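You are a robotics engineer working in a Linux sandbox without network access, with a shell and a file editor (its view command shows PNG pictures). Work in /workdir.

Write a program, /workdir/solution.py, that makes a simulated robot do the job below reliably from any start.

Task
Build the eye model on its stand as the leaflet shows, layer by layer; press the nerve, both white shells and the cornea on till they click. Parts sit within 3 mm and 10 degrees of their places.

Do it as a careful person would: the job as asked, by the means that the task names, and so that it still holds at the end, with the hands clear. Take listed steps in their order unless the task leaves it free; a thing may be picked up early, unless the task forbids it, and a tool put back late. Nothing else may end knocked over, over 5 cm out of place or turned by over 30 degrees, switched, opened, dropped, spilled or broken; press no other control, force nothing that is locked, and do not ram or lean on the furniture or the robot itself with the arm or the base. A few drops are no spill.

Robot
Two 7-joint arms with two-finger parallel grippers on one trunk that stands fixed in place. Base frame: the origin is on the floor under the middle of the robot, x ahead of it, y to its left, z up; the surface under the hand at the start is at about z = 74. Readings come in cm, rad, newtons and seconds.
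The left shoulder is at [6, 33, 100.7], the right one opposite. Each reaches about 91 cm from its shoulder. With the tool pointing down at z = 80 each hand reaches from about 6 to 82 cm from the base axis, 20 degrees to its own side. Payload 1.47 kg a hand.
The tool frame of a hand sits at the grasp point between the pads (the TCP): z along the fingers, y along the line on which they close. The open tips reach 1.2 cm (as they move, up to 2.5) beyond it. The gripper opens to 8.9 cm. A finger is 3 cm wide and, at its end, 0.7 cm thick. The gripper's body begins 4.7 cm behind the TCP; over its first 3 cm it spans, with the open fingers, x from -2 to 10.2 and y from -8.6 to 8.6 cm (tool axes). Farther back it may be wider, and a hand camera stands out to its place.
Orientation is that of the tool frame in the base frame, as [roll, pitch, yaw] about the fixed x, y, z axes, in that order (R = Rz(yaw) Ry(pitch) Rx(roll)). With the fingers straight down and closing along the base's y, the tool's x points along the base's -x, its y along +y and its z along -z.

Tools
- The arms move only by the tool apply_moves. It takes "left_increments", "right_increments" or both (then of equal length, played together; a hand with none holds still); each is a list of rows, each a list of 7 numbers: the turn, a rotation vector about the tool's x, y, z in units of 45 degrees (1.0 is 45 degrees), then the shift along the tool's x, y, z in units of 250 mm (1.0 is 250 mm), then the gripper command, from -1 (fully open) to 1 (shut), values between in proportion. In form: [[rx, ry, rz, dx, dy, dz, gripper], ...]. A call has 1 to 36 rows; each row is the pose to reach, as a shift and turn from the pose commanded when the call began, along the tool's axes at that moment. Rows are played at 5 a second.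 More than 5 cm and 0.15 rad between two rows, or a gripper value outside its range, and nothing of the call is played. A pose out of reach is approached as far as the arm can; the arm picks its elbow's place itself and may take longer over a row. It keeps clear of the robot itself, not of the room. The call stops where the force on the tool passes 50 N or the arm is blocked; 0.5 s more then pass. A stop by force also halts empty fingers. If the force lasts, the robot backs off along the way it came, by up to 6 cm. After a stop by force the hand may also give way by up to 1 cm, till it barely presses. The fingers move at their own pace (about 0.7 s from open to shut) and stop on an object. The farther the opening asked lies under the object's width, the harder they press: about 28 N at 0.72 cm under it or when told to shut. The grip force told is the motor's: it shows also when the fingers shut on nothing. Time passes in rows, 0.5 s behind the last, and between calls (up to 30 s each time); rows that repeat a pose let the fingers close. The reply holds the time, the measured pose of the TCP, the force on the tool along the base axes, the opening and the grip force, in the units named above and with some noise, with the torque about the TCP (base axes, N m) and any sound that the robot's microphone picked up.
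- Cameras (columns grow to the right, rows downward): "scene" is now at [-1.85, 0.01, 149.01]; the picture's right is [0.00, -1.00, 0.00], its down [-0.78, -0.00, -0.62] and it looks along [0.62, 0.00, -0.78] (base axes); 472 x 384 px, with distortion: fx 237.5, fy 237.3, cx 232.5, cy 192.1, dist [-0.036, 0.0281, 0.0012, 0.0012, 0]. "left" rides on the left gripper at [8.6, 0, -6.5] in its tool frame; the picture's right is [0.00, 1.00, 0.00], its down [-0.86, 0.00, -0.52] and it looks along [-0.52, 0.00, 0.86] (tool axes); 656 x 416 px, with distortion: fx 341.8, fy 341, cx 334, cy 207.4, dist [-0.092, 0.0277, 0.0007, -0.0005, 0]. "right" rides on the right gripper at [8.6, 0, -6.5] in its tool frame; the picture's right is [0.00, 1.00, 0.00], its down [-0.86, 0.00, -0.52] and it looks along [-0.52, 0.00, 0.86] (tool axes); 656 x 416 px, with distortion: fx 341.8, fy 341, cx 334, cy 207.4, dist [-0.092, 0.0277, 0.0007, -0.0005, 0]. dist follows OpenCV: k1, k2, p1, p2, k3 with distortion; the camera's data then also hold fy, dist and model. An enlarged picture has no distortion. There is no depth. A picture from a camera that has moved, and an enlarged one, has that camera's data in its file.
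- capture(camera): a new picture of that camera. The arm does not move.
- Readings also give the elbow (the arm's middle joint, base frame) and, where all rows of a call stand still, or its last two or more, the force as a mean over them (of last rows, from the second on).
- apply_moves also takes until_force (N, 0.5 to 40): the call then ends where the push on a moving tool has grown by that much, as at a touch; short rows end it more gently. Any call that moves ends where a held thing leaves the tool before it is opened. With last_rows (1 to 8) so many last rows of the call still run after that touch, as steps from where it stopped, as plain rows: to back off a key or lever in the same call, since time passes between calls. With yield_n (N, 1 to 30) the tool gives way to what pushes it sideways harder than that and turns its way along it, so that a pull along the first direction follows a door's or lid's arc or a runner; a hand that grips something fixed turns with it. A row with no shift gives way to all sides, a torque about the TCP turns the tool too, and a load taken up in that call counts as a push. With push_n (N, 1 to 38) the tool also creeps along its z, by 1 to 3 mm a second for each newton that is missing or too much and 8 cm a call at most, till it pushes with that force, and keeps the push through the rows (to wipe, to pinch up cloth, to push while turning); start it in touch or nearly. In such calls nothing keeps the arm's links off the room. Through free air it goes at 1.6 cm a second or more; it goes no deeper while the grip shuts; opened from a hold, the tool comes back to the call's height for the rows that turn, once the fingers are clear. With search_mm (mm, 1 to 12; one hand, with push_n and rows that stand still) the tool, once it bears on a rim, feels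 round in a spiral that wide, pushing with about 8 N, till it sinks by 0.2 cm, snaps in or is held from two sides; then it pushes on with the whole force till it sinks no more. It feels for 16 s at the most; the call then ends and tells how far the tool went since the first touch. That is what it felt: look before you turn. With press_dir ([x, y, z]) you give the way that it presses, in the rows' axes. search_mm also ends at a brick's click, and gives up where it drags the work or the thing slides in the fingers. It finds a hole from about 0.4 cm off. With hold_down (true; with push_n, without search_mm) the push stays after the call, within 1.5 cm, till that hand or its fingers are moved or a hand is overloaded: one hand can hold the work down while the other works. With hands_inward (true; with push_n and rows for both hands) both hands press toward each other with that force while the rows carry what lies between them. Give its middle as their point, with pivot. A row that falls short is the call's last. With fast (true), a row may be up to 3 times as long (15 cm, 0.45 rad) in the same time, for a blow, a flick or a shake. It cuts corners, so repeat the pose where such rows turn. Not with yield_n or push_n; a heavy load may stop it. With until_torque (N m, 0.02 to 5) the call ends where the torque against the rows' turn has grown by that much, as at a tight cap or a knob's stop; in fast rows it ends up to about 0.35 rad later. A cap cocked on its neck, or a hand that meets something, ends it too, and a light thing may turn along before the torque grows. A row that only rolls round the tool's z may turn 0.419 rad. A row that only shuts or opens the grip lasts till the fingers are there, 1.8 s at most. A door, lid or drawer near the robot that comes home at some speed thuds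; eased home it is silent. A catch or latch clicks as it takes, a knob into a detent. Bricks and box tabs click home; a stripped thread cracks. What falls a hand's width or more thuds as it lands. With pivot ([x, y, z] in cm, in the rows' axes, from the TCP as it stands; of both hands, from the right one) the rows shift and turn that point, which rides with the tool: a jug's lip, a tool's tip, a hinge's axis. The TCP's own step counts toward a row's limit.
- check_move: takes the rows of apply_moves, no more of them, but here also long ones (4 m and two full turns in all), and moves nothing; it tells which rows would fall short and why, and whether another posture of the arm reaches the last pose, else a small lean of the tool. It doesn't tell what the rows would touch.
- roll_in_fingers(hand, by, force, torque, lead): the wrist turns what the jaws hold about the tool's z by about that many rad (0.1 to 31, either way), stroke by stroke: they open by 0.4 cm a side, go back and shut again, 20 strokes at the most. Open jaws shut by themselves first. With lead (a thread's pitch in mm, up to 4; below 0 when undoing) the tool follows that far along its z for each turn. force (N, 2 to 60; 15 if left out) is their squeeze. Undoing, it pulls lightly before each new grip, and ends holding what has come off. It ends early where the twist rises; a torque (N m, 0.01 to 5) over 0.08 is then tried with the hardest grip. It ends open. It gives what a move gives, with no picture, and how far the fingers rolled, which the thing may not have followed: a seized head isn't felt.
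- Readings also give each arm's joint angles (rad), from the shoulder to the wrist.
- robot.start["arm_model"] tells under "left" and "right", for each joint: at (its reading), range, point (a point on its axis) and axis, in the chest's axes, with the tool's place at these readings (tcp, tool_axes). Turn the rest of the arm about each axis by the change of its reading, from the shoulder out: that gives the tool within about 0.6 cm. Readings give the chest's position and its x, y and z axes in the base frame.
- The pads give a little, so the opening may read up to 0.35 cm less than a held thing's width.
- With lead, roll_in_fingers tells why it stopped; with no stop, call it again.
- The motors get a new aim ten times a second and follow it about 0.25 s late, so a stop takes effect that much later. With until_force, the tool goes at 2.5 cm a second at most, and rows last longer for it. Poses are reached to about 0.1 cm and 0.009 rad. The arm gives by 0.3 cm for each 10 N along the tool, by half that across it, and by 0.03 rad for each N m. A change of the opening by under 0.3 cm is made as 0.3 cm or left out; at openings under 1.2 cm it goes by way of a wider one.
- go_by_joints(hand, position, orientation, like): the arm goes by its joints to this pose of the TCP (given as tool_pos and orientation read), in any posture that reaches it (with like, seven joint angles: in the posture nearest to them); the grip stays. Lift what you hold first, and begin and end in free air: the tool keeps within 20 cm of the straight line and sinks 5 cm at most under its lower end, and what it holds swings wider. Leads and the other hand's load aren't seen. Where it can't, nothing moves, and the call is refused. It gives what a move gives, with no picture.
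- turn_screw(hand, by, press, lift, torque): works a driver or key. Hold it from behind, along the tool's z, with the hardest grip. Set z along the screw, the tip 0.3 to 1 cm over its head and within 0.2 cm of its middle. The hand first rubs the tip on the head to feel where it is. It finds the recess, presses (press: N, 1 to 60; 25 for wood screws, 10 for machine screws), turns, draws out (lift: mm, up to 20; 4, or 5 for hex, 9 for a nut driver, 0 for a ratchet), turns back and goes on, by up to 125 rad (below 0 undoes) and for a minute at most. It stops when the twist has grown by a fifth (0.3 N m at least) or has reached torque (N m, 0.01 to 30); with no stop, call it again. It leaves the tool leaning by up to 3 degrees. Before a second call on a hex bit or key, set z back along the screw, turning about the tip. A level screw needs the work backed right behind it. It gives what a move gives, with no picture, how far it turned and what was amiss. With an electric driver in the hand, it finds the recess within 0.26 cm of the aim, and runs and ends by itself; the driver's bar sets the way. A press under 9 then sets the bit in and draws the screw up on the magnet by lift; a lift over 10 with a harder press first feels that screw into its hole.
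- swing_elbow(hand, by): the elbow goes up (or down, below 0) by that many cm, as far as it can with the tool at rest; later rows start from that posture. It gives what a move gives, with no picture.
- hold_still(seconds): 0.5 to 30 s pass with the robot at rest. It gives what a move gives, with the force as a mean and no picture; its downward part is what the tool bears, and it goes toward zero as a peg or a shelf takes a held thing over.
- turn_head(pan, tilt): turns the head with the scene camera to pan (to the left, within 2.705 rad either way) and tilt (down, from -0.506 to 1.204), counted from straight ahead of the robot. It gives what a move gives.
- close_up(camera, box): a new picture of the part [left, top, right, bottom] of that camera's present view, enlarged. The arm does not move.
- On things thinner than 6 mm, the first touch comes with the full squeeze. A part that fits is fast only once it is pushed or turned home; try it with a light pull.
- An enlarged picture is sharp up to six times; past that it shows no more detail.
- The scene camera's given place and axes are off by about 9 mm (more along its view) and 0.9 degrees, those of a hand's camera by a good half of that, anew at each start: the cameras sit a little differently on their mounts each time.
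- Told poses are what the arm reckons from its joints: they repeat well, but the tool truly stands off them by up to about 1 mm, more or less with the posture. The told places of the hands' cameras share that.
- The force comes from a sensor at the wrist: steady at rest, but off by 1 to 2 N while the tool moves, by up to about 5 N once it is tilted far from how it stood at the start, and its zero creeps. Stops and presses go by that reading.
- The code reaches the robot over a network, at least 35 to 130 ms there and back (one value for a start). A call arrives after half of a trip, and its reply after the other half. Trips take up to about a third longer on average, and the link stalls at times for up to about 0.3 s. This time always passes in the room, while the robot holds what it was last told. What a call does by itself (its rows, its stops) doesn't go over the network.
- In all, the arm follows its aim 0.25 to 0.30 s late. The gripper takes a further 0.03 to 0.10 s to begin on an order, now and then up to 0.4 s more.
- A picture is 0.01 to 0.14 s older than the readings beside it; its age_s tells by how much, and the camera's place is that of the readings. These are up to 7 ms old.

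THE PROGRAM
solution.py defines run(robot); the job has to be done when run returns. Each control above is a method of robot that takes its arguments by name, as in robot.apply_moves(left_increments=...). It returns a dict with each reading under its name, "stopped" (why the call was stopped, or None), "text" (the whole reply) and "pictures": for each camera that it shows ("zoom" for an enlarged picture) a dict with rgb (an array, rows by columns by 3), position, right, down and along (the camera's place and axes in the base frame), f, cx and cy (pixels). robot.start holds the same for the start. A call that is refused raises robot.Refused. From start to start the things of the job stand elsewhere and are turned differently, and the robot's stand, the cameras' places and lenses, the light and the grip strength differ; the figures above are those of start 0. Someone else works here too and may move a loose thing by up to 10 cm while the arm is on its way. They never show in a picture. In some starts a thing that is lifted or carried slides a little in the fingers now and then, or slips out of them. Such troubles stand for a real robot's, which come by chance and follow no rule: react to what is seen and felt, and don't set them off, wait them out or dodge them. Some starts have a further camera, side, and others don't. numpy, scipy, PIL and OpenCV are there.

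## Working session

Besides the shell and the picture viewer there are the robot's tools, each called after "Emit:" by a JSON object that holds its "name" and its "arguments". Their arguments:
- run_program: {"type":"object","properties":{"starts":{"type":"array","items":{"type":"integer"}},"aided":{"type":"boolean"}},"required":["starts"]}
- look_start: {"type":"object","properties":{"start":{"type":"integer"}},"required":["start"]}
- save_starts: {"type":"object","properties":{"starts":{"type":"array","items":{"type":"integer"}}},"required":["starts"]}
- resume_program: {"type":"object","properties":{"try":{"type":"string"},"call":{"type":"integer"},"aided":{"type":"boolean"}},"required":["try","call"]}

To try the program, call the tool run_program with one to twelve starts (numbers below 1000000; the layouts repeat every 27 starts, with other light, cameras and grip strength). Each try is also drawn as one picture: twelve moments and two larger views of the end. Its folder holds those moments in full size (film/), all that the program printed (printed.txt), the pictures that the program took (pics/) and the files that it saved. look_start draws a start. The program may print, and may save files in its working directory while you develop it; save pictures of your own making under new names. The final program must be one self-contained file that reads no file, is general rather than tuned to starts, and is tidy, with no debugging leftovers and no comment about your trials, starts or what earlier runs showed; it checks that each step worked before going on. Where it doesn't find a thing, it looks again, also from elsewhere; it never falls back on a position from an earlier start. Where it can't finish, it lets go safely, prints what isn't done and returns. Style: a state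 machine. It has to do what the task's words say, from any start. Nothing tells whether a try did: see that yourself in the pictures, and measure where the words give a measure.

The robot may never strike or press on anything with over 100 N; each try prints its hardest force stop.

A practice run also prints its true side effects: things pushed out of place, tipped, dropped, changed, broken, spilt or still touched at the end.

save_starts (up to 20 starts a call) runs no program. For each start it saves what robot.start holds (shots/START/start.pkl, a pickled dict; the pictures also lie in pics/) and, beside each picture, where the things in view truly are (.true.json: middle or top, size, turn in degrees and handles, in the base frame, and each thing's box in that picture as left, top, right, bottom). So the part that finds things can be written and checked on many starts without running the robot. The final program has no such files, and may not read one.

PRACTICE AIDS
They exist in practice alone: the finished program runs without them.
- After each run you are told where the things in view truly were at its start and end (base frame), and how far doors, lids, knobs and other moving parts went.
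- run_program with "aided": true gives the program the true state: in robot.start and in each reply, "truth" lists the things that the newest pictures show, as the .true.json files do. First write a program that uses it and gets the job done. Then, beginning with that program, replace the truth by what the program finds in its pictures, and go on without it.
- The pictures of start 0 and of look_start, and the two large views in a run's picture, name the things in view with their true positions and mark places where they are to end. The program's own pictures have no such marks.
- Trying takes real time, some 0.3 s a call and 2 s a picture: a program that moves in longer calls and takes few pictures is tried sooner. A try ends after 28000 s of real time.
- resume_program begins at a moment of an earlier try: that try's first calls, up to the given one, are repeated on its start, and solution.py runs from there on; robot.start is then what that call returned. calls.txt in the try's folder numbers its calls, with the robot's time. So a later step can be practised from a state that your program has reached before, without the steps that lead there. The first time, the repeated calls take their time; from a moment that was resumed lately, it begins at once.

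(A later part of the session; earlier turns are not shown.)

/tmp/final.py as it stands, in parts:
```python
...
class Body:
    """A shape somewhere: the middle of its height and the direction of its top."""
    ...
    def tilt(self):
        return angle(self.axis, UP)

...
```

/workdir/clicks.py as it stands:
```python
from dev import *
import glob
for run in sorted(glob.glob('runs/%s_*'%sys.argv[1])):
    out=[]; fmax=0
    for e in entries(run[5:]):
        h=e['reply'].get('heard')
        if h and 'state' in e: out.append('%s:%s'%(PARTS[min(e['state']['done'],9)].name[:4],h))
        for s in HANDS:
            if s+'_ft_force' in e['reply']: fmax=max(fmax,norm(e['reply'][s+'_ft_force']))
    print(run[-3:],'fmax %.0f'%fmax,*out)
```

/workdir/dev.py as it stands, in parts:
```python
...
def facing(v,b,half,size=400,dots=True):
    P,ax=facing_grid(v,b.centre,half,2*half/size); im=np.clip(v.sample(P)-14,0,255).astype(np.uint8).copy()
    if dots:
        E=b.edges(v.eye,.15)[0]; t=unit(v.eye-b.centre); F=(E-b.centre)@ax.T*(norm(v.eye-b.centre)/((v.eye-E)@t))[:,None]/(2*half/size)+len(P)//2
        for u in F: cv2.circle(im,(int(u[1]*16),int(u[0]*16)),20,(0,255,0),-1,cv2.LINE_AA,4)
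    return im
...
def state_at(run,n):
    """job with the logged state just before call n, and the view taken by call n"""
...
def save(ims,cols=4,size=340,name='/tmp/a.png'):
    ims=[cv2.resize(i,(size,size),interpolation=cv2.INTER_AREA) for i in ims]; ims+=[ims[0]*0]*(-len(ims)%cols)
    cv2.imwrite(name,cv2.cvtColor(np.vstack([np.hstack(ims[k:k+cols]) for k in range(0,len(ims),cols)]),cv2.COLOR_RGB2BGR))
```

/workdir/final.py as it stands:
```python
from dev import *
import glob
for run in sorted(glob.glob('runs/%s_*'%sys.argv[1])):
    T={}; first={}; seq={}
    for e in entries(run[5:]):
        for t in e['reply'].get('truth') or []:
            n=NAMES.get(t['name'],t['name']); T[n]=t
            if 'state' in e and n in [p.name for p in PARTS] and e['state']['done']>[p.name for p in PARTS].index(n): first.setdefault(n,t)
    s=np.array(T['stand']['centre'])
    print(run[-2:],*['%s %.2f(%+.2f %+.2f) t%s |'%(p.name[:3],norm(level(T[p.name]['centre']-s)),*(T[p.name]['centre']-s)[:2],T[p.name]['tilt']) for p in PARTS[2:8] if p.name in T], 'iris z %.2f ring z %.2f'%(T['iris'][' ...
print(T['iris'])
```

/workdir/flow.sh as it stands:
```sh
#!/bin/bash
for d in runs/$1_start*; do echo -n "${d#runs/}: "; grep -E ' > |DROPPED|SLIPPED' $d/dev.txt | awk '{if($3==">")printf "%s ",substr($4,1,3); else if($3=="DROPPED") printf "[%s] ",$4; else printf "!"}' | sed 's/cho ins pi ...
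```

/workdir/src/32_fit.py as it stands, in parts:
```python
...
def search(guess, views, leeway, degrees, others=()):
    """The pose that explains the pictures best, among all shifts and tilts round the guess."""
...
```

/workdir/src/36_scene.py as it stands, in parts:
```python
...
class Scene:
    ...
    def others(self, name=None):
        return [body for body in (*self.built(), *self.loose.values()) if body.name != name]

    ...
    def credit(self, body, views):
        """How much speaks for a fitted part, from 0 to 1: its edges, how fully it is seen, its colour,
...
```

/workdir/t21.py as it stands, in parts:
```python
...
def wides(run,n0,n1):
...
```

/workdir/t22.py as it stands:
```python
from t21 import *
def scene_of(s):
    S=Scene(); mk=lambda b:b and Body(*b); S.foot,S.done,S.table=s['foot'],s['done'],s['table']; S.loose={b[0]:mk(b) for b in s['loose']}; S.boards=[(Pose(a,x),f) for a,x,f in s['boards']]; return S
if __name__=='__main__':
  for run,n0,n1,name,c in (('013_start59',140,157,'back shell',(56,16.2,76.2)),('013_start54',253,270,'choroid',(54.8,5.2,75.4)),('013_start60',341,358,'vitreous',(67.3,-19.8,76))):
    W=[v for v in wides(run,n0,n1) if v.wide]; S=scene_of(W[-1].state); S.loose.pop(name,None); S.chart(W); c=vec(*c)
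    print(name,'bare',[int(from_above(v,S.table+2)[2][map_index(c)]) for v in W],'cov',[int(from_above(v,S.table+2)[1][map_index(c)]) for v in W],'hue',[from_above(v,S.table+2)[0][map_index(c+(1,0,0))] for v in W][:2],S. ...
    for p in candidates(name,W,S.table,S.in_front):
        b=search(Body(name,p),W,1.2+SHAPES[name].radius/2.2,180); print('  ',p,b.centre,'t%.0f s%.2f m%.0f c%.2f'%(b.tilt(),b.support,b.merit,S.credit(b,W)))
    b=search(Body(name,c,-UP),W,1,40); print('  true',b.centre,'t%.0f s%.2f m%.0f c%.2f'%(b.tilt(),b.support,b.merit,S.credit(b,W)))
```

Emit:
{"name": "run_program", "arguments": {"starts": [147,148,162,163,164,165,166,167,168,169,170,171], "aided": true}}

```text
start 147: the program ran to its end; ended at 556 s after 499 calls; force stops 0; side effects: none; picture: runs/023_start147/film.png
truly, at the start (base frame, cm): model stand middle [48.3, 13.3, 75.2], turned -8.0 degrees; choroid cup middle [59.6, 27.1, 76.2], turned -89.0 degrees; retina cup middle [63.9, 1.1, 76.2], turned -112.0 degrees; vitreous body middle [55.1, -2.8, 76.2], turned -87.0 degrees; model lens middle [49.4, -3.2, 76.0], turned -87.0 degrees; ciliary ring middle [47.0, 40.3, 75.2], turned -93.0 degrees; iris disc middle [53.6, 27.0, 75.8], turned -89.0 degrees; optic nerve middle [51.3, 30.8, 75.6], turned -160.0 degrees; back sclera shell middle [62.4, 37.4, 76.5], turned 65.0 degrees; front sclera shell middle [64.7, -8.4, 76.1], turned 118.0 degrees; cornea middle [50.2, -10.9, 75.7], turned -51.0 degrees; right model board middle [55.9, -7.3, 74.8], turned -87.0 degrees; left model board middle [54.6, 31.6, 74.9], turned -89.0 degrees; orange t-shirt middle [55.2, 58.7, 76.8], its own corners (two of the hem, then the upper outer ends) [[48.9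, 60.5, 74.2], [51.7, 51.8, 74.2], [54.8, 49.1, 74.1], [50.8, 66.9, 74.1]], the middle of its top edge [65.1, 56.6, 74.2], 20% lying open; eye model leaflet middle [80.9, 20.1, 87.3], turned -82.0 degrees
truly, at the end (base frame, cm): model stand middle [48.3, 13.3, 75.2], turned -8.0 degrees; choroid cup middle [48.4, 13.4, 81.8], turned -115.0 degrees; retina cup middle [48.4, 13.3, 82.1], turned -105.0 degrees; vitreous body middle [48.4, 13.4, 82.4], turned -77.0 degrees; model lens middle [48.4, 13.3, 84.0], turned -71.0 degrees; ciliary ring middle [48.4, 13.4, 84.2], turned -166.0 degrees; iris disc middle [48.4, 13.3, 84.7], turned -99.0 degrees; optic nerve middle [48.3, 13.3, 77.7], turned -157.0 degrees; back sclera shell middle [48.3, 13.3, 81.1], turned 39.0 degrees; front sclera shell middle [48.3, 13.3, 84.1], turned 133.0 degrees; cornea middle [48.3, 13.3, 85.8], turned -34.0 degrees; orange t-shirt middle [55.2, 58.7, 76.8], its own corners (two of the hem, then the upper outer ends) [[48.9, 60.5, 74.2], [51.7, 51.8, 74.2], [54.8, 49.1, 74.1], [50.8, 66.9, 74.1]], the middle of its top edge [65.1, 56.6, 74.2], 20% lying open; left model board middle [54.6, 31.6, 74.9], turned -89.0 degrees
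The eye model is built.

start 148: the program ran to its end; ended at 598 s after 537 calls; force stops 0; side effects: none; picture: runs/023_start148/film.png
truly, at the start (base frame, cm): model stand middle [62.1, 2.9, 75.2], turned -75.0 degrees; choroid cup middle [76.9, 16.2, 76.2], turned 6.0 degrees; retina cup middle [75.5, -12.1, 76.2], turned -33.0 degrees; vitreous body middle [66.8, -13.0, 76.2], turned -74.0 degrees; model lens middle [61.3, -14.6, 76.0], turned -74.0 degrees; ciliary ring middle [66.9, 28.3, 75.3], turned 54.0 degrees; iris disc middle [67.2, 16.6, 75.8], turned -87.0 degrees; optic nerve middle [60.0, 29.9, 75.4], turned 104.0 degrees; back sclera shell middle [59.0, 17.8, 76.5], turned -154.0 degrees; front sclera shell middle [73.3, -24.4, 76.1], turned 104.0 degrees; cornea middle [69.4, -19.4, 75.5], turned -168.0 degrees; orange t-shirt middle [65.2, 48.7, 76.8], its own corners (two of the hem, then the upper outer ends) [[58.9, 50.5, 74.2], [61.7, 41.8, 74.2], [64.8, 39.1, 74.1], [60.8, 57.0, 74.1]], the middle of its top edge [75.1, 46.6, 74.2], 20% lying open; right model board middle [68.5, -17.2, 74.8], turned -74.0 degrees
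truly, at the end (base frame, cm): model stand middle [62.1, 2.9, 75.2], turned -75.0 degrees; choroid cup middle [62.2, 2.9, 81.8], turned 10.0 degrees; retina cup middle [62.2, 2.8, 82.1], turned -38.0 degrees; vitreous body middle [62.2, 2.8, 82.4], turned -56.0 degrees; model lens middle [62.2, 2.8, 84.0], turned -54.0 degrees; ciliary ring middle [62.2, 2.9, 84.2], turned 29.0 degrees; iris disc middle [62.2, 2.9, 84.7], turned 154.0 degrees; optic nerve middle [62.1, 2.9, 77.7], turned -149.0 degrees; back sclera shell middle [62.1, 2.9, 81.1], turned -165.0 degrees; front sclera shell middle [62.1, 2.9, 84.1], turned 139.0 degrees; cornea middle [62.1, 2.9, 85.8], turned -147.0 degrees; orange t-shirt middle [65.2, 48.7, 76.8], its own corners (two of the hem, then the upper outer ends) [[58.9, 50.5, 74.2], [61.7, 41.8, 74.2], [64.8, 39.1, 74.1], [60.8, 57.0, 74.1]], the middle of its top edge [75.1, 46.6, 74.2], 20% lying open
The eye model is built.

start 162: the program ran to its end; ended at 574 s after 521 calls; force stops 0; side effects: none; picture: runs/023_start162/film.png
truly, at the start (base frame, cm): model stand middle [50.6, -2.8, 75.2], turned -33.0 degrees; choroid cup middle [64.6, 14.9, 76.4], turned 61.0 degrees; retina cup middle [67.7, -14.4, 75.6], turned 78.0 degrees; vitreous body middle [50.7, -22.5, 76.2], turned -14.0 degrees; model lens middle [50.5, -17.2, 76.0], turned -90.0 degrees; ciliary ring middle [49.4, 21.5, 75.2], turned -62.0 degrees; iris disc middle [57.2, 13.9, 75.8], turned -98.0 degrees; optic nerve middle [59.1, 24.8, 75.6], turned -126.0 degrees; back sclera shell middle [66.4, 24.8, 76.5], turned -161.0 degrees; front sclera shell middle [66.0, -29.2, 75.8], turned 106.0 degrees; cornea middle [51.3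, -29.7, 75.5], turned 165.0 degrees; right model board middle [56.7, -21.7, 74.8], turned -90.0 degrees; eye model leaflet middle [82.0, -6.3, 87.3], turned -93.0 degrees; left model board middle [58.8, 18.2, 74.9], turned -98.0 degrees
truly, at the end (base frame, cm): model stand middle [50.6, -2.8, 75.2], turned -33.0 degrees; choroid cup middle [50.6, -2.8, 81.8], turned 5.0 degrees; retina cup middle [50.6, -2.8, 82.1], turned 80.0 degrees; model lens middle [50.6, -2.8, 84.0], turned -68.0 degrees; ciliary ring middle [50.7, -2.9, 84.2], turned 132.0 degrees; iris disc middle [50.6, -2.9, 84.7], turned 106.0 degrees; optic nerve middle [50.6, -2.8, 77.7], turned -160.0 degrees; back sclera shell middle [50.6, -2.8, 81.1], turned 179.0 degrees; front sclera shell middle [50.6, -2.8, 84.1], turned 117.0 degrees; cornea middle [50.6, -2.8, 85.8], turned -160.0 degrees; orange t-shirt middle [55.2, 43.7, 76.8], its own corners (two of the hem, then the upper outer ends) [[48.9, 45.5, 74.2], [51.7, 36.8, 74.2], [54.8, 34.1, 74.1], [50.8, 51.9, 74.1]], the middle of its top edge [65.1, 41.6, 74.2], 20% lying open; right model board middle [56.7, -21.7, 74.8], turned -90.0 degrees; left model board middle [58.8, 18.2, 74.9], turned -98.0 degrees
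The eye model is built.

start 163: the program ran to its end; ended at 615 s after 534 calls; force stops 0; side effects: none; picture: runs/023_start163/film.png
truly, at the start (base frame, cm): model stand middle [64.7, -2.7, 75.2], turned -2.0 degrees; choroid cup middle [69.6, 8.6, 76.2], turned -36.0 degrees; retina cup middle [69.2, -17.7, 76.2], turned -95.0 degrees; vitreous body middle [63.2, -17.1, 76.2], turned -95.0 degrees; model lens middle [57.5, -16.6, 76.0], turned -95.0 degrees; ciliary ring middle [54.0, 10.2, 75.3], turned -163.0 degrees; iris disc middle [62.0, 11.5, 75.8], turned -85.0 degrees; optic nerve middle [44.5, 19.5, 74.8], turned 20.0 degrees; back sclera shell middle [64.9, 22.1, 76.5], turned -70.0 degrees; front sclera shell middle [63.6, -26.8, 76.1], turned -175.0 degrees; cornea middle [54.9, -29.3, 75.5], turned 145.0 degrees; right model board middle [63.3, -21.7, 74.8], turned -95.0 degrees; left model board middle [62.6, 16.1, 74.9], turned -85.0 degrees; eye model leaflet middle [85.6, -0.5, 87.3], turned -92.0 degrees; orange t-shirt middle [60.2, 43.7, 76.8], its own corners (two of the hem, then the upper outer ends) [[53.9, 45.5, 74.2], [56.7, 36.8, 74.2], [59.8, 34.1, 74.1], [55.8, 51.9, 74.1]], the middle of its top edge [70.1, 41.6, 74.2], 20% lying open
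truly, at the end (base frame, cm): model stand middle [64.7, -2.7, 75.2], turned -2.0 degrees; choroid cup middle [64.7, -2.7, 81.8], turned -55.0 degrees; retina cup middle [64.7, -2.7, 82.1], turned -85.0 degrees; vitreous body middle [64.7, -2.7, 82.4], turned -87.0 degrees; model lens middle [64.7, -2.7, 84.0], turned -85.0 degrees; ciliary ring middle [64.7, -2.7, 84.2], turned -168.0 degrees; iris disc middle [64.7, -2.7, 84.7], turned 68.0 degrees; back sclera shell middle [64.7, -2.7, 81.1], turned -90.0 degrees; front sclera shell middle [64.7, -2.7, 84.1], turned -90.0 degrees; cornea middle [64.7, -2.7, 85.8], turned 170.0 degrees; orange t-shirt middle [60.2, 43.7, 76.8], its own corners (two of the hem, then the upper outer ends) [[53.9, 45.5, 74.2], [56.7, 36.8, 74.2], [59.8, 34.1, 74.1], [55.8, 51.9, 74.1]], the middle of its top edge [70.1, 41.6, 74.2], 20% lying open; right model board middle [63.3, -21.6, 74.8], turned -95.0 degrees
The eye model is built.

start 164: the program ran to its end; ended at 598 s after 541 calls; force stops 0; side effects: none; picture: runs/023_start164/film.png
truly, at the start (base frame, cm): model stand middle [48.7, 11.5, 75.2], turned 87.0 degrees; choroid cup middle [65.8, 23.6, 76.2], turned 81.0 degrees; retina cup middle [67.2, -1.2, 75.7], turned -164.0 degrees; vitreous body middle [56.2, -2.2, 76.2], turned -90.0 degrees; model lens middle [50.5, -2.2, 76.0], turned -90.0 degrees; ciliary ring middle [49.5, 33.4, 75.3], turned 125.0 degrees; iris disc middle [57.6, 25.8, 75.8], turned -81.0 degrees; optic nerve middle [55.6, 29.5, 75.6], turned 169.0 degrees; back sclera shell middle [59.8, 37.5, 76.5], turned 171.0 degrees; front sclera shell middle [60.2, -15.5, 76.1], turned 92.0 degrees; cornea middle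 [53.5, -8.4, 75.5], turned 40.0 degrees; right model board middle [56.7, -6.7, 74.8], turned -90.0 degrees; left model board middle [57.9, 30.4, 74.9], turned -81.0 degrees
truly, at the end (base frame, cm): model stand middle [48.7, 11.5, 75.2], turned 87.0 degrees; choroid cup middle [48.7, 11.5, 81.8], turned 72.0 degrees; retina cup middle [48.7, 11.6, 82.1], turned -2.0 degrees; vitreous body middle [48.7, 11.6, 82.4], turned -75.0 degrees; model lens middle [48.6, 11.6, 84.0], turned -76.0 degrees; ciliary ring middle [48.7, 11.5, 84.2], turned 115.0 degrees; iris disc middle [48.7, 11.5, 84.7], turned -89.0 degrees; optic nerve middle [48.7, 11.5, 77.7], turned -118.0 degrees; back sclera shell middle [48.7, 11.5, 81.1], turned 145.0 degrees; front sclera shell middle [48.7, 11.5, 84.1], turned -177.0 degrees; cornea middle [48.7, 11.5, 85.8], turned 55.0 degrees; orange t-shirt middle [55.2, 58.7, 76.8], its own corners (two of the hem, then the upper outer ends) [[48.9, 60.5, 74.2], [51.7, 51.8, 74.2], [54.8, 49.1, 74.1], [50.8, 66.9, 74.1]], the middle of its top edge [65.1, 56.6, 74.2], 20% lying open; left model board middle [57.9, 30.4, 74.9], turned -81.0 degrees
The eye model is built.

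start 165: the program ran to its end; ended at 638 s after 547 calls; force stops 0; side effects: none; picture: runs/023_start165/film.png
truly, at the start (base frame, cm): model stand middle [60.4, -2.2, 75.2], turned 73.0 degrees; choroid cup middle [75.3, 16.2, 76.2], turned 103.0 degrees; retina cup middle [63.3, -28.8, 76.2], turned 29.0 degrees; vitreous body middle [67.3, -17.1, 76.2], turned -90.0 degrees; model lens middle [61.6, -17.1, 76.0], turned -90.0 degrees; ciliary ring middle [68.0, 21.5, 75.3], turned 67.0 degrees; iris disc middle [66.3, 13.2, 75.8], turned -93.0 degrees; optic nerve middle [59.2, 16.5, 75.6], turned 25.0 degrees; back sclera shell middle [76.6, 25.3, 76.5], turned 72.0 degrees; front sclera shell middle [72.0, -28.9, 76.1], turned -170.0 degrees; cornea middle [65.2, -22.1, 75.5], turned -101.0 degrees; orange t-shirt middle [65.2, 43.7, 76.8], its own corners (two of the hem, then the upper outer ends) [[58.9, 45.5, 74.2], [61.7, 36.8, 74.2], [64.8, 34.1, 74.1], [60.8, 52.0, 74.1]], the middle of its top edge [75.1, 41.6, 74.2], 20% lying open; right model board middle [67.8, -21.6, 74.8], turned -90.0 degrees
truly, at the end (base frame, cm): model stand middle [60.4, -2.2, 75.2], turned 73.0 degrees; choroid cup middle [60.5, -2.2, 81.8], turned 96.0 degrees; retina cup middle [60.5, -2.2, 82.1], turned 58.0 degrees; vitreous body middle [60.5, -2.2, 82.4], turned -81.0 degrees; model lens middle [60.4, -2.2, 84.0], turned -77.0 degrees; ciliary ring middle [60.4, -2.2, 84.2], turned 48.0 degrees; iris disc middle [60.5, -2.2, 84.7], turned -113.0 degrees; optic nerve middle [60.4, -2.2, 77.7], turned 163.0 degrees; back sclera shell middle [60.4, -2.2, 81.1], turned 51.0 degrees; front sclera shell middle [60.4, -2.2, 84.1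], turned -145.0 degrees; cornea middle [60.4, -2.2, 85.8], turned -76.0 degrees; orange t-shirt middle [65.2, 43.7, 76.8], its own corners (two of the hem, then the upper outer ends) [[58.9, 45.5, 74.2], [61.7, 36.8, 74.2], [64.8, 34.1, 74.1], [60.8, 52.0, 74.1]], the middle of its top edge [75.1, 41.6, 74.2], 20% lying open
The eye model is built.

start 166: the program ran to its end; ended at 500 s after 476 calls; force stops 0; side effects: none; picture: runs/023_start166/film.png
truly, at the start (base frame, cm): model stand middle [55.1, -8.5, 75.2], turned -91.0 degrees; choroid cup middle [55.8, 4.4, 76.2], turned 19.0 degrees; retina cup middle [67.2, -21.8, 76.2], turned -90.0 degrees; vitreous body middle [60.5, -19.3, 76.3], turned 62.0 degrees; model lens middle [55.5, -21.9, 76.0], turned -90.0 degrees; ciliary ring middle [63.7, 17.9, 75.3], turned 66.0 degrees; iris disc middle [62.9, 6.3, 75.8], turned -97.0 degrees; optic nerve middle [58.6, 11.2, 75.6], turned 47.0 degrees; back sclera shell middle [69.7, 2.8, 76.5], turned -51.0 degrees; front sclera shell middle [69.1, -35.1, 75.9], turned -148.0 degrees; cornea middle [54.7, -32.2, 75.7], turned -166.0 degrees; left model board middle [64.4, 10.6, 74.9], turned -97.0 degrees; right model board middle [61.7, -26.4, 74.8], turned -90.0 degrees; orange t-shirt middle [60.2, 38.7, 76.8], its own corners (two of the hem, then the upper outer ends) [[53.9, 40.5, 74.2], [56.8, 31.8, 74.2], [59.8, 29.1, 74.1], [55.8, 46.9, 74.1]], the middle of its top edge [70.2, 36.6, 74.2], 20% lying open
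truly, at the end (base frame, cm): model stand middle [55.1, -8.5, 75.2], turned -91.0 degrees; choroid cup middle [55.2, -8.5, 81.8], turned 14.0 degrees; retina cup middle [55.2, -8.5, 82.1], turned -77.0 degrees; vitreous body middle [55.2, -8.5, 82.4], turned 56.0 degrees; model lens middle [55.2, -8.6, 84.0], turned -78.0 degrees; ciliary ring middle [55.2, -8.5, 84.2], turned 39.0 degrees; iris disc middle [55.2, -8.5, 84.7], turned -110.0 degrees; optic nerve middle [55.1, -8.5, 77.7], turned -155.0 degrees; back sclera shell middle [55.1, -8.5, 81.1], turned -66.0 degrees; front sclera shell middle [55.1, -8.5, 84.1], turned -99.0 degrees; cornea middle [55.1, -8.5, 85.8], turned -133.0 degrees; orange t-shirt middle [60.2, 38.7, 76.8], its own corners (two of the hem, then the upper outer ends) [[53.9, 40.5, 74.2], [56.8, 31.8, 74.2], [59.8, 29.1, 74.1], [55.8, 46.9, 74.1]], the middle of its top edge [70.2, 36.6, 74.2], 20% lying open; right model board middle [61.7, -26.4, 74.8], turned -90.0 degrees
The eye model is built.

start 167: the program ran to its end; ended at 600 s after 538 calls; force stops 0; side effects: none; picture: runs/023_start167/film.png
truly, at the start (base frame, cm): model stand middle [47.9, 7.0, 75.2], turned 177.0 degrees; choroid cup middle [66.3, 16.9, 75.8], turned -11.0 degrees; retina cup middle [65.1, -11.0, 76.2], turned 46.0 degrees; vitreous body middle [54.6, -2.8, 76.2], turned 15.0 degrees; model lens middle [49.8, -6.3, 76.0], turned -89.0 degrees; ciliary ring middle [53.5, 27.9, 75.3], turned 144.0 degrees; iris disc middle [55.7, 21.8, 75.8], turned -90.0 degrees; optic nerve middle [61.6, 21.7, 75.6], turned -110.0 degrees; back sclera shell middle [65.6, 30.2, 76.5], turned -142.0 degrees; front sclera shell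 middle [48.9, -13.7, 76.3], turned 78.0 degrees; cornea middle [48.3, -2.7, 75.5], turned -164.0 degrees; left model board middle [56.7, 26.3, 74.9], turned -90.0 degrees; right model board middle [56.1, -10.6, 74.8], turned -89.0 degrees; orange t-shirt middle [55.2, 53.7, 76.8], its own corners (two of the hem, then the upper outer ends) [[48.9, 55.5, 74.2], [51.8, 46.8, 74.2], [54.8, 44.1, 74.1], [50.8, 61.9, 74.1]], the middle of its top edge [65.2, 51.6, 74.2], 20% lying open
truly, at the end (base frame, cm): model stand middle [47.9, 7.0, 75.2], turned 177.0 degrees; choroid cup middle [47.9, 7.0, 81.8], turned -119.0 degrees; retina cup middle [47.9, 6.9, 82.1], turned 79.0 degrees; vitreous body middle [47.9, 7.0, 82.4], turned 30.0 degrees; model lens middle [47.9, 7.0, 84.0], turned -88.0 degrees; ciliary ring middle [47.9, 7.1, 84.2], turned 50.0 degrees; iris disc middle [47.9, 7.1, 84.7], turned 153.0 degrees; optic nerve middle [47.9, 7.0, 77.7], turned -22.0 degrees; back sclera shell middle [47.9, 7.0, 81.1], turned -177.0 degrees; front sclera shell middle [47.9, 7.0, 84.1], turned 93.0 degrees; cornea middle [47.9, 7.0, 85.8], turned -135.0 degrees; orange t-shirt middle [55.2, 53.7, 76.8], its own corners (two of the hem, then the upper outer ends) [[48.9, 55.5, 74.2], [51.8, 46.8, 74.2], [54.8, 44.1, 74.1], [50.8, 61.9, 74.1]], the middle of its top edge [65.2, 51.6, 74.2], 20% lying open; left model board middle [56.7, 26.3, 74.9], turned -90.0 degrees
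The eye model is built.

start 168: the program ran to its end; ended at 711 s after 611 calls; force stops 0; side effects: none; picture: runs/023_start168/film.png
truly, at the start (base frame, cm): model stand middle [61.1, -9.2, 75.2], turned -17.0 degrees; choroid cup middle [71.0, 6.9, 76.2], turned -98.0 degrees; retina cup middle [68.1, -24.7, 76.2], turned -102.0 degrees; vitreous body middle [62.2, -23.5, 76.2], turned -102.0 degrees; model lens middle [56.6, -22.4, 76.0], turned -102.0 degrees; ciliary ring middle [54.0, 16.9, 75.1], turned 153.0 degrees; iris disc middle [61.9, 8.5, 75.8], turned -98.0 degrees; optic nerve middle [65.5, 0.4, 74.8], turned 89.0 degrees; back sclera shell middle [51.5, 9.3, 75.8], turned 67.0 degrees; front sclera shell middle [64.2, -33.2, 76.1], turned -147.0 degrees; cornea middle [53.7, -27.8, 75.5], turned -96.0 degrees; right model board middle [61.8, -28.0, 74.8], turned -102.0 degrees; left model board middle [63.5, 12.9, 74.9], turned -98.0 degrees; orange t-shirt middle [60.2, 38.7, 76.8], its own corners (two of the hem, then the upper outer ends) [[53.9, 40.5, 74.2], [56.8, 31.8, 74.2], [59.8, 29.1, 74.1], [55.8, 46.9, 74.1]], the middle of its top edge [70.2, 36.6, 74.2], 20% lying open
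truly, at the end (base frame, cm): model stand middle [61.1, -9.2, 75.2], turned -17.0 degrees; choroid cup middle [61.1, -9.2, 81.8], turned -103.0 degrees; retina cup middle [61.1, -9.2, 82.1], turned -94.0 degrees; vitreous body middle [61.1, -9.2, 82.4], turned -95.0 degrees; model lens middle [61.1, -9.2, 84.0], turned -94.0 degrees; ciliary ring middle [61.1, -9.3, 84.2], turned -17.0 degrees; iris disc middle [61.2, -9.3, 84.7], turned -110.0 degrees; optic nerve middle [61.1, -9.2, 77.7], turned -22.0 degrees; back sclera shell middle [61.1, -9.2, 81.1], turned 128.0 degrees; front sclera shell middle [61.1, -9.2, 84.1], turned -122.0 degrees; cornea middle [61.1, -9.2, 85.8], turned -70.0 degrees; orange t-shirt middle [60.2, 38.7, 76.8], its own corners (two of the hem, then the upper outer ends) [[53.9, 40.5, 74.2], [56.8, 31.8, 74.2], [59.8, 29.1, 74.1], [55.8, 46.9, 74.1]], the middle of its top edge [70.2, 36.6, 74.2], 20% lying open; right model board middle [61.8, -28.0, 74.8], turned -102.0 degrees
The eye model is built.

start 169: the program ran to its end; ended at 629 s after 519 calls; force stops 0; side effects: none; picture: runs/023_start169/film.png
truly, at the start (base frame, cm): model stand middle [66.7, -6.9, 75.2], turned -108.0 degrees; choroid cup middle [71.7, 6.8, 76.2], turned -90.0 degrees; retina cup middle [75.2, -21.8, 76.2], turned 134.0 degrees; vitreous body middle [67.0, -26.2, 76.2], turned 11.0 degrees; model lens middle [60.5, -22.2, 76.0], turned -90.0 degrees; ciliary ring middle [56.7, 16.0, 75.1], turned -114.0 degrees; iris disc middle [65.7, 6.8, 75.8], turned -90.0 degrees; optic nerve middle [64.5, 18.5, 75.6], turned -59.0 degrees; back sclera shell middle [77.6, 18.9, 75.8], turned -98.0 degrees; front sclera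 shell middle [76.4, -33.4, 75.9], turned 84.0 degrees; cornea middle [57.3, -33.9, 75.5], turned -64.0 degrees; left model board middle [66.7, 11.3, 74.9], turned -90.0 degrees; orange t-shirt middle [65.2, 38.7, 76.8], its own corners (two of the hem, then the upper outer ends) [[58.9, 40.5, 74.2], [61.8, 31.8, 74.2], [64.8, 29.1, 74.1], [60.8, 47.0, 74.1]], the middle of its top edge [75.2, 36.6, 74.2], 20% lying open; right model board middle [66.7, -26.7, 74.8], turned -90.0 degrees
truly, at the end (base frame, cm): model stand middle [66.6, -6.8, 75.2], turned -107.0 degrees; choroid cup middle [66.6, -6.8, 81.8], turned -104.0 degrees; retina cup middle [66.6, -6.9, 82.1], turned 128.0 degrees; vitreous body middle [66.6, -6.8, 82.4], turned 34.0 degrees; model lens middle [66.6, -6.8, 84.0], turned -80.0 degrees; ciliary ring middle [66.7, -6.8, 84.2], turned 72.0 degrees; iris disc middle [66.7, -6.8, 84.7], turned -117.0 degrees; optic nerve middle [66.6, -6.8, 77.7], turned -151.0 degrees; back sclera shell middle [66.6, -6.8, 81.1], turned -81.0 degrees; front sclera shell middle [66.6, -6.8, 84.1], turned 90.0 degrees; cornea middle [66.6, -6.8, 85.8], turned -40.0 degrees; orange t-shirt middle [65.2, 38.7, 76.8], its own corners (two of the hem, then the upper outer ends) [[58.9, 40.5, 74.2], [61.8, 31.8, 74.2], [64.8, 29.1, 74.1], [60.8, 47.0, 74.1]], the middle of its top edge [75.2, 36.6, 74.2], 20% lying open; right model board middle [66.7, -26.7, 74.8], turned -90.0 degrees
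The eye model is built.

start 170: the program ran to its end; ended at 546 s after 496 calls; force stops 0; side effects: none; picture: runs/023_start170/film.png
truly, at the start (base frame, cm): model stand middle [58.2, -7.4, 75.2], turned -30.0 degrees; choroid cup middle [66.1, 10.2, 76.2], turned -82.0 degrees; retina cup middle [66.6, -24.9, 76.2], turned -93.0 degrees; vitreous body middle [60.7, -24.6, 76.2], turned -93.0 degrees; model lens middle [55.0, -24.3, 76.0], turned -93.0 degrees; ciliary ring middle [52.1, 17.5, 75.3], turned 6.0 degrees; iris disc middle [60.2, 9.4, 75.8], turned -82.0 degrees; optic nerve middle [59.5, 13.6, 75.6], turned 2.0 degrees; back sclera shell middle [68.3, 18.6, 76.5], turned -55.0 degrees; front sclera shell middle [69.7, -34.9, 76.1], turned -155.0 degrees; cornea middle [57.3, -35.2, 75.5], turned 12.0 degrees; left model board middle [60.6, 14.0, 74.9], turned -82.0 degrees; right model board middle [60.9, -29.1, 74.8], turned -93.0 degrees; orange t-shirt middle [60.2, 38.7, 76.8], its own corners (two of the hem, then the upper outer ends) [[53.9, 40.5, 74.2], [56.8, 31.8, 74.2], [59.8, 29.1, 74.1], [55.8, 46.9, 74.1]], the middle of its top edge [70.2, 36.6, 74.2], 20% lying open
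truly, at the end (base frame, cm): model stand middle [58.2, -7.4, 75.2], turned -30.0 degrees; choroid cup middle [58.2, -7.4, 81.8], turned -103.0 degrees; retina cup middle [58.2, -7.4, 82.1], turned -81.0 degrees; vitreous body middle [58.2, -7.4, 82.4], turned -84.0 degrees; model lens middle [58.2, -7.4, 84.0], turned -82.0 degrees; ciliary ring middle [58.2, -7.4, 84.2], turned -14.0 degrees; iris disc middle [58.1, -7.4, 84.7], turned -98.0 degrees; optic nerve middle [58.2, -7.4, 77.7], turned -151.0 degrees; back sclera shell middle [58.2, -7.4, 81.1], turned -71.0 degrees; front sclera shell middle [58.2, -7.4, 84.1], turned -129.0 degrees; cornea middle [58.2, -7.4, 85.8], turned 38.0 degrees; orange t-shirt middle [60.2, 38.7, 76.8], its own corners (two of the hem, then the upper outer ends) [[53.9, 40.5, 74.2], [56.8, 31.8, 74.2], [59.8, 29.1, 74.1], [55.8, 46.9, 74.1]], the middle of its top edge [70.2, 36.6, 74.2], 20% lying open; right model board middle [60.9, -29.1, 74.8], turned -93.0 degrees
The eye model is built.

start 171: the program ran to its end; ended at 728 s after 586 calls; force stops 0; side effects: none; picture: runs/023_start171/film.png
truly, at the start (base frame, cm): model stand middle [63.0, 6.8, 75.2], turned -110.0 degrees; choroid cup middle [70.5, 19.4, 76.2], turned -30.0 degrees; retina cup middle [72.2, -9.4, 75.7], turned -64.0 degrees; vitreous body middle [60.9, -9.4, 76.3], turned -116.0 degrees; model lens middle [55.5, -6.8, 76.0], turned -94.0 degrees; ciliary ring middle [55.8, 31.1, 75.3], turned -180.0 degrees; iris disc middle [62.0, 21.9, 75.8], turned -90.0 degrees; optic nerve middle [61.4, 27.2, 75.6], turned -86.0 degrees; back sclera shell middle [70.2, 34.8, 76.5], turned 37.0 degrees; front sclera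 shell middle [65.6, -16.3, 76.1], turned -94.0 degrees; cornea middle [53.1, -18.6, 75.5], turned 146.0 degrees; right model board middle [61.4, -11.8, 74.8], turned -94.0 degrees; left model board middle [63.0, 26.4, 74.9], turned -90.0 degrees; orange t-shirt middle [60.2, 53.7, 76.8], its own corners (two of the hem, then the upper outer ends) [[53.9, 55.5, 74.2], [56.7, 46.8, 74.2], [59.8, 44.1, 74.1], [55.8, 61.9, 74.1]], the middle of its top edge [70.1, 51.6, 74.2], 20% lying open
truly, at the end (base frame, cm): model stand middle [63.0, 6.8, 75.2], turned -110.0 degrees; choroid cup middle [62.9, 6.8, 81.8], turned -40.0 degrees; retina cup middle [63.0, 6.8, 82.1], turned -63.0 degrees; vitreous body middle [63.0, 6.8, 82.4], turned -26.0 degrees; model lens middle [63.0, 6.8, 84.0], turned -88.0 degrees; ciliary ring middle [63.0, 6.7, 84.2], turned 35.0 degrees; iris disc middle [63.1, 6.6, 84.7], turned -98.0 degrees; optic nerve middle [63.0, 6.8, 77.7], turned -96.0 degrees; back sclera shell middle [63.0, 6.8, 81.1], turned 11.0 degrees; front sclera shell middle [63.0, 6.8, 84.1], turned -74.0 degrees; cornea middle [63.0, 6.8, 85.8], turned 165.0 degrees; orange t-shirt middle [60.2, 53.7, 76.8], its own corners (two of the hem, then the upper outer ends) [[53.9, 55.5, 74.2], [56.7, 46.8, 74.2], [59.8, 44.1, 74.1], [55.8, 61.9, 74.1]], the middle of its top edge [70.1, 51.6, 74.2], 20% lying open; left model board middle [63.0, 26.4, 74.9], turned -90.0 degrees
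The eye model is built.
```

```bash
cd /workdir && ./flow.sh 023 && python clicks.py 023 && python final.py 023 2>&1 | head -12 | sed -E 's/\([^)]*\)//g' | cut -c1-200
```

```text
023_start147: beg sur rev R P P . . . . . . P P cho 
023_start148: beg sur rev R P cho ins sur rev P . . . . . cho ins pic ins pic car ali low ver acc P P cho 
023_start162: beg sur rev R P P . . . . . cho ins pic ins pic car ali car ali low ver acc P P cho 
023_start163: beg sur rev P P . cho ins pic ins pic car ali low ver acc . . . cho ins pic ins pic car rel . P P cho 
023_start164: beg sur rev R R P P . R . . . . . P P cho 
023_start165: beg sur rev cho ins pic ins sur rev R P P . . . . . . P P cho 
023_start166: beg sur rev P P . . . . . . P P cho 
023_start167: beg sur rev R P P . . . . . cho ins pic rec !sur rev ver acc . P P cho 
023_start168: beg sur rev R R R R R cho ins pic car ali low car ali low pre ver acc P . . . . . . P P cho 
023_start169: beg sur rev R P P . . . . . . P P cho 
023_start170: beg sur rev R P P . . . . . . P P cho 
023_start171: beg sur rev cho ins pic ins sur rev R P P . cho ins pic car ali low ver pre ver acc . cho ins pic car ali low ver pre ver acc . . P P cho 
147 fmax 33 nerv:snap back:snap fron:snap corn:snap
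148 fmax 29 nerv:snap back:snap fron:snap corn:snap
162 fmax 33 nerv:snap back:snap fron:snap corn:snap
163 fmax 32 nerv:snap back:snap fron:snap corn:snap
164 fmax 34 nerv:snap back:snap fron:snap corn:snap
165 fmax 30 nerv:snap back:snap fron:snap corn:snap
166 fmax 31 nerv:snap back:snap fron:snap corn:snap
167 fmax 29 nerv:snap back:snap fron:snap corn:snap
168 fmax 30 nerv:snap back:snap fron:snap corn:snap
169 fmax 32 nerv:snap back:snap fron:snap corn:snap
170 fmax 33 nerv:snap back:snap fron:snap corn:snap
171 fmax 31 nerv:snap back:snap fron:snap corn:snap
47 cho 0.14 t0 | ret 0.10 t0 | vit 0.14 t0 | len 0.10 t0 | rin 0.14 t0 | iri 0.10 t0 | iris z 84.70 ring z 84.20
48 cho 0.10 t0 | ret 0.14 t0 | vit 0.14 t0 | len 0.14 t0 | rin 0.10 t0 | iri 0.10 t0 | iris z 84.70 ring z 84.20
62 cho 0.00 t0 | ret 0.00 t0 | vit 0.00 t0 | len 0.00 t0 | rin 0.14 t0 | iri 0.10 t0 | iris z 84.70 ring z 84.20
63 cho 0.00 t0 | ret 0.00 t0 | vit 0.00 t0 | len 0.00 t0 | rin 0.00 t0 | iri 0.00 t0 | iris z 84.70 ring z 84.20
64 cho 0.00 t0 | ret 0.10 t0 | vit 0.10 t0 | len 0.14 t0 | rin 0.00 t0 | iri 0.00 t0 | iris z 84.70 ring z 84.20
65 cho 0.10 t0 | ret 0.10 t0 | vit 0.10 t0 | len 0.00 t0 | rin 0.00 t0 | iri 0.10 t0 | iris z 84.70 ring z 84.20
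66 cho 0.10 t0 | ret 0.10 t0 | vit 0.10 t0 | len 0.14 t0 | rin 0.10 t0 | iri 0.10 t0 | iris z 84.70 ring z 84.20
67 cho 0.00 t0 | ret 0.10 t0 | vit 0.00 t0 | len 0.00 t0 | rin 0.10 t0 | iri 0.10 t0 | iris z 84.70 ring z 84.20
68 cho 0.00 t0 | ret 0.00 t0 | vit 0.00 t0 | len 0.00 t0 | rin 0.10 t0 | iri 0.14 t0 | iris z 84.70 ring z 84.20
69 cho 0.00 t0 | ret 0.10 t0 | vit 0.00 t0 | len 0.00 t0 | rin 0.10 t0 | iri 0.10 t0 | iris z 84.70 ring z 84.20
70 cho 0.00 t0 | ret 0.00 t0 | vit 0.00 t0 | len 0.00 t0 | rin 0.00 t0 | iri 0.10 t0 | iris z 84.70 ring z 84.20
71 cho 0.10 t0 | ret 0.00 t0 | vit 0.00 t0 | len 0.00 t0 | rin 0.10 t0 | iri 0.22 t0 | iris z 84.70 ring z 84.20
```

```bash
cd /workdir && grep -v -E ' bear| pull|found' runs/023_start168/dev.txt | sed -n '/chosen nerve/,/chosen back/p' | grep -v -E ' > |still|shut|track' | sed -E 's/ \[[-0-9. ]{30,}\]$//' | cut -c1-150 | head -48; grep -E 'back shell' runs/023_start148/dev.txt | head -5 | cut -c1-150
```

```text
58 #38 chosen nerve 25.35
66 #44 inspect nerve [-1.00 0.01 -0.01] 0.87 0.74 at [65.4 0.3 74.7] t91 err [-0.09 -0.08 -0.05] tilt 90
70 #47 grasp 27.18 [-0.22 -0.00 2.10] [1.00 -0.00 -0.00] [0.01 -0.00 -1.00] 28.22 3.00
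77 #53 held [-0.22 0.03 2.10] [1.00 0.00 -0.00] along 0.00 0.00 0.67 1.55
88 #58 put down 19.59 [44.73 1.27 74.90] [0.87 0.50 -0.00] drop -0.02 [-0.01 0.02 -0.02] [0.00 0.00 -1.00]
91 #60 chosen nerve 20.36
102 #67 inspect nerve [0.87 0.50 -0.00] 0.84 0.71 at [44.7 1.1 74.7] t90 err [0.03 -0.08 -0.14] tilt 90
105 #70 grasp 35.30 [0.22 0.00 2.10] [-1.00 0.00 -0.00] [-0.00 -0.00 -1.00] 69.13 3.00
112 #76 held [0.23 0.04 2.07] [-1.00 0.00 0.00] along 0.00 0.00 0.64 1.51
117 #80 put down 13.00 [44.75 1.23 75.04] [0.86 0.50 0.00] drop 0.12 [-0.01 -0.04 0.12] [0.00 0.00 -1.00]
119 #82 chosen nerve 26.79
125 #88 inspect nerve [0.86 0.50 -0.01] 0.84 0.71 at [44.9 1.2 74.7] t90 err [-0.00 -0.13 -0.09] tilt 90
128 #91 grasp 43.32 [0.22 0.00 2.10] [-1.00 -0.00 -0.00] [-0.01 -0.00 -1.00] 69.11 3.00
135 #97 held [0.20 0.00 2.04] [-1.00 -0.00 0.01] along 0.02 0.79 0.63 1.51
140 #101 put down 13.16 [44.68 1.28 74.97] [0.87 0.49 -0.00] drop 0.05 [-0.08 0.02 0.04] [0.00 0.00 -1.00]
142 #103 chosen nerve 38.94
148 #109 inspect nerve [0.87 0.50 -0.01] 0.84 0.71 at [44.8 1.2 74.7] t90 err [-0.04 -0.09 -0.10] tilt 90
152 #112 grasp 51.31 [0.22 0.00 2.10] [-1.00 0.00 -0.00] [-0.01 -0.00 -1.00] 68.72 3.00
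159 #118 held [0.14 -0.00 2.10] [-1.00 -0.00 0.01] along 0.07 0.78 0.47 1.55
163 #122 put down 13.09 [44.70 1.31 74.91] [0.87 0.49 -0.00] drop -0.01 [-0.06 0.05 -0.01] [0.00 0.00 -1.00]
166 #124 chosen nerve 50.20
172 #130 inspect nerve [0.86 0.50 -0.01] 0.83 0.71 at [44.8 1.1 74.7] t90 err [0.03 -0.07 -0.12] tilt 90
175 #133 grasp 59.31 [0.21 0.00 2.10] [-1.00 0.00 -0.00] [-0.01 -0.00 -1.00] 69.13 3.00
182 #139 held [0.23 0.00 2.05] [-1.00 -0.00 0.01] along -0.05 0.77 0.77 1.51
187 #143 put down 13.13 [44.73 1.28 74.87] [0.87 0.50 -0.01] drop -0.07 [-0.02 0.05 -0.06] [0.00 0.00 -1.00]
189 #145 chosen nerve 61.25
195 #151 inspect nerve [0.87 0.50 -0.01] 0.85 0.72 at [44.7 1.3 74.7] t90 err [-0.02 -0.08 -0.08] tilt 90
200 #154 grasp 67.19 [-0.52 0.00 2.78] [-0.64 -0.00 -0.77] [-0.67 -0.39 -0.64] 50.36 3.00
207 #160 held [-0.58 0.01 2.83] [-0.60 -0.01 -0.80] along 0.11 0.72 0.72 1.51
211 #163 place 4.36 0.00 [0.57 0.20 -0.80] 71.03 [0.01 0.02 3.38]
211 #164 held [-0.58 0.01 2.78] [-0.60 -0.01 -0.80] along -0.09 0.87 0.87 1.51
211 #166 guide stand [0.01 0.00 0.00] [-0.00 -0.00 0.01] 0.80
213 #168 held [-0.57 0.01 2.78] [-0.60 -0.01 -0.80] along -0.09 0.85 0.85 1.51
216 #170 lowered [-0.01 -0.06 1.03] [-0.30 0.10 0.50] True
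216 #171 held [-0.57 0.01 2.77] [-0.60 -0.01 -0.80] along -0.09 0.86 0.86 1.51
231 #177 felt [-0.87 -0.72 0.98] [0.30 -1.30 7.50]
236 #182 held [-0.64 0.04 2.65] [-0.56 -0.00 -0.83] along -0.03 0.82 0.53 1.55
237 #185 place 4.03 0.00 [0.53 0.19 -0.83] 70.16 [-0.02 0.00 3.56]
237 #186 held [-0.65 0.03 2.66] [-0.56 -0.01 -0.83] along 0.01 0.80 0.80 1.55
237 #188 guide stand [0.00 -0.00 0.00] [-0.00 -0.00 0.00] 0.80
240 #190 held [-0.64 0.02 2.66] [-0.56 -0.01 -0.83] along -0.00 0.78 0.78 1.55
244 #193 lowered [0.05 -0.03 0.16] [-0.20 0.70 2.80] False
252 #199 seated [0.03 -0.01 0.16] 0.16 False
261 #206 touch [0.05 -0.00 0.14] [0.00 0.00 -1.00]
269 #212 pressed [-0.01 0.04 0.02] True
274 #221 verify nerve [0.15 0.02 -0.06] 0.43 0.80 0.80 at [61.1 -9.3 77.6] t0 err [0.01 -0.14 -0.10] tilt 0
274 #221 chosen back shell 12.62
41 #35 found back shell 0.36 at [59.8 17.9 75.8] t21 err [0.83 0.07 -0.74] tilt 0
141 #111 chosen back shell 4.08
147 #117 inspect back shell [-0.15 -0.13 0.98] 0.37 0.36 at [59.2 18.0 76.5] t12 err [0.24 0.20 0.00] tilt 0
164 #133 found back shell 0.35 at [59.4 17.7 76.0] t7 err [0.40 -0.13 -0.48] tilt 0
164 #133 chosen back shell 1.33
```

```bash
cd /workdir && cat > t39.py <<'E'
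from t34 import *
V=[v for v in wides('023_start148',111,117)]; S=scene_of(V[-1].state); g=S.loose['back shell']; O=S.others('back shell')
f=search(g,V,1.5,180,O); print(f.centre,f.tilt(),f.support); f2=search(f,V,1.5,180,O); print(f2.centre,f2.tilt(),f2.support)
f3=search(Body('back shell',(59,17.8,76.5)),V,1.5,180,O); print(f3.centre,f3.tilt(),f3.support,S.credit(f3,V))
save([facing(v,b,4.5,340) for b in (f,f3) for v in V],4,300)
job,v=state_at('023_start168',88); print(job.scene.table)
E
python t39.py; grep 'inspect back' runs/023_start148/dev.txt
```

```text
[59.14 18.02 76.54] 10.375186991119183 0.34984162180598777
[59.24 18.   76.5 ] 11.577121500442537 0.3716594408823767
[58.99 17.76 76.54] 0.26500924028458106 0.6396990961894133 0.6394165525702602
74.12651285383683
147 #117 inspect back shell [-0.15 -0.13 0.98] 0.37 0.36 at [59.2 18.0 76.5] t12 err [0.24 0.20 0.00] tilt 0
186 #139 inspect back shell [-0.00 -0.00 1.00] 0.69 0.69 at [59.0 17.8 76.5] t0 err [-0.02 -0.05 0.05] tilt 0
```

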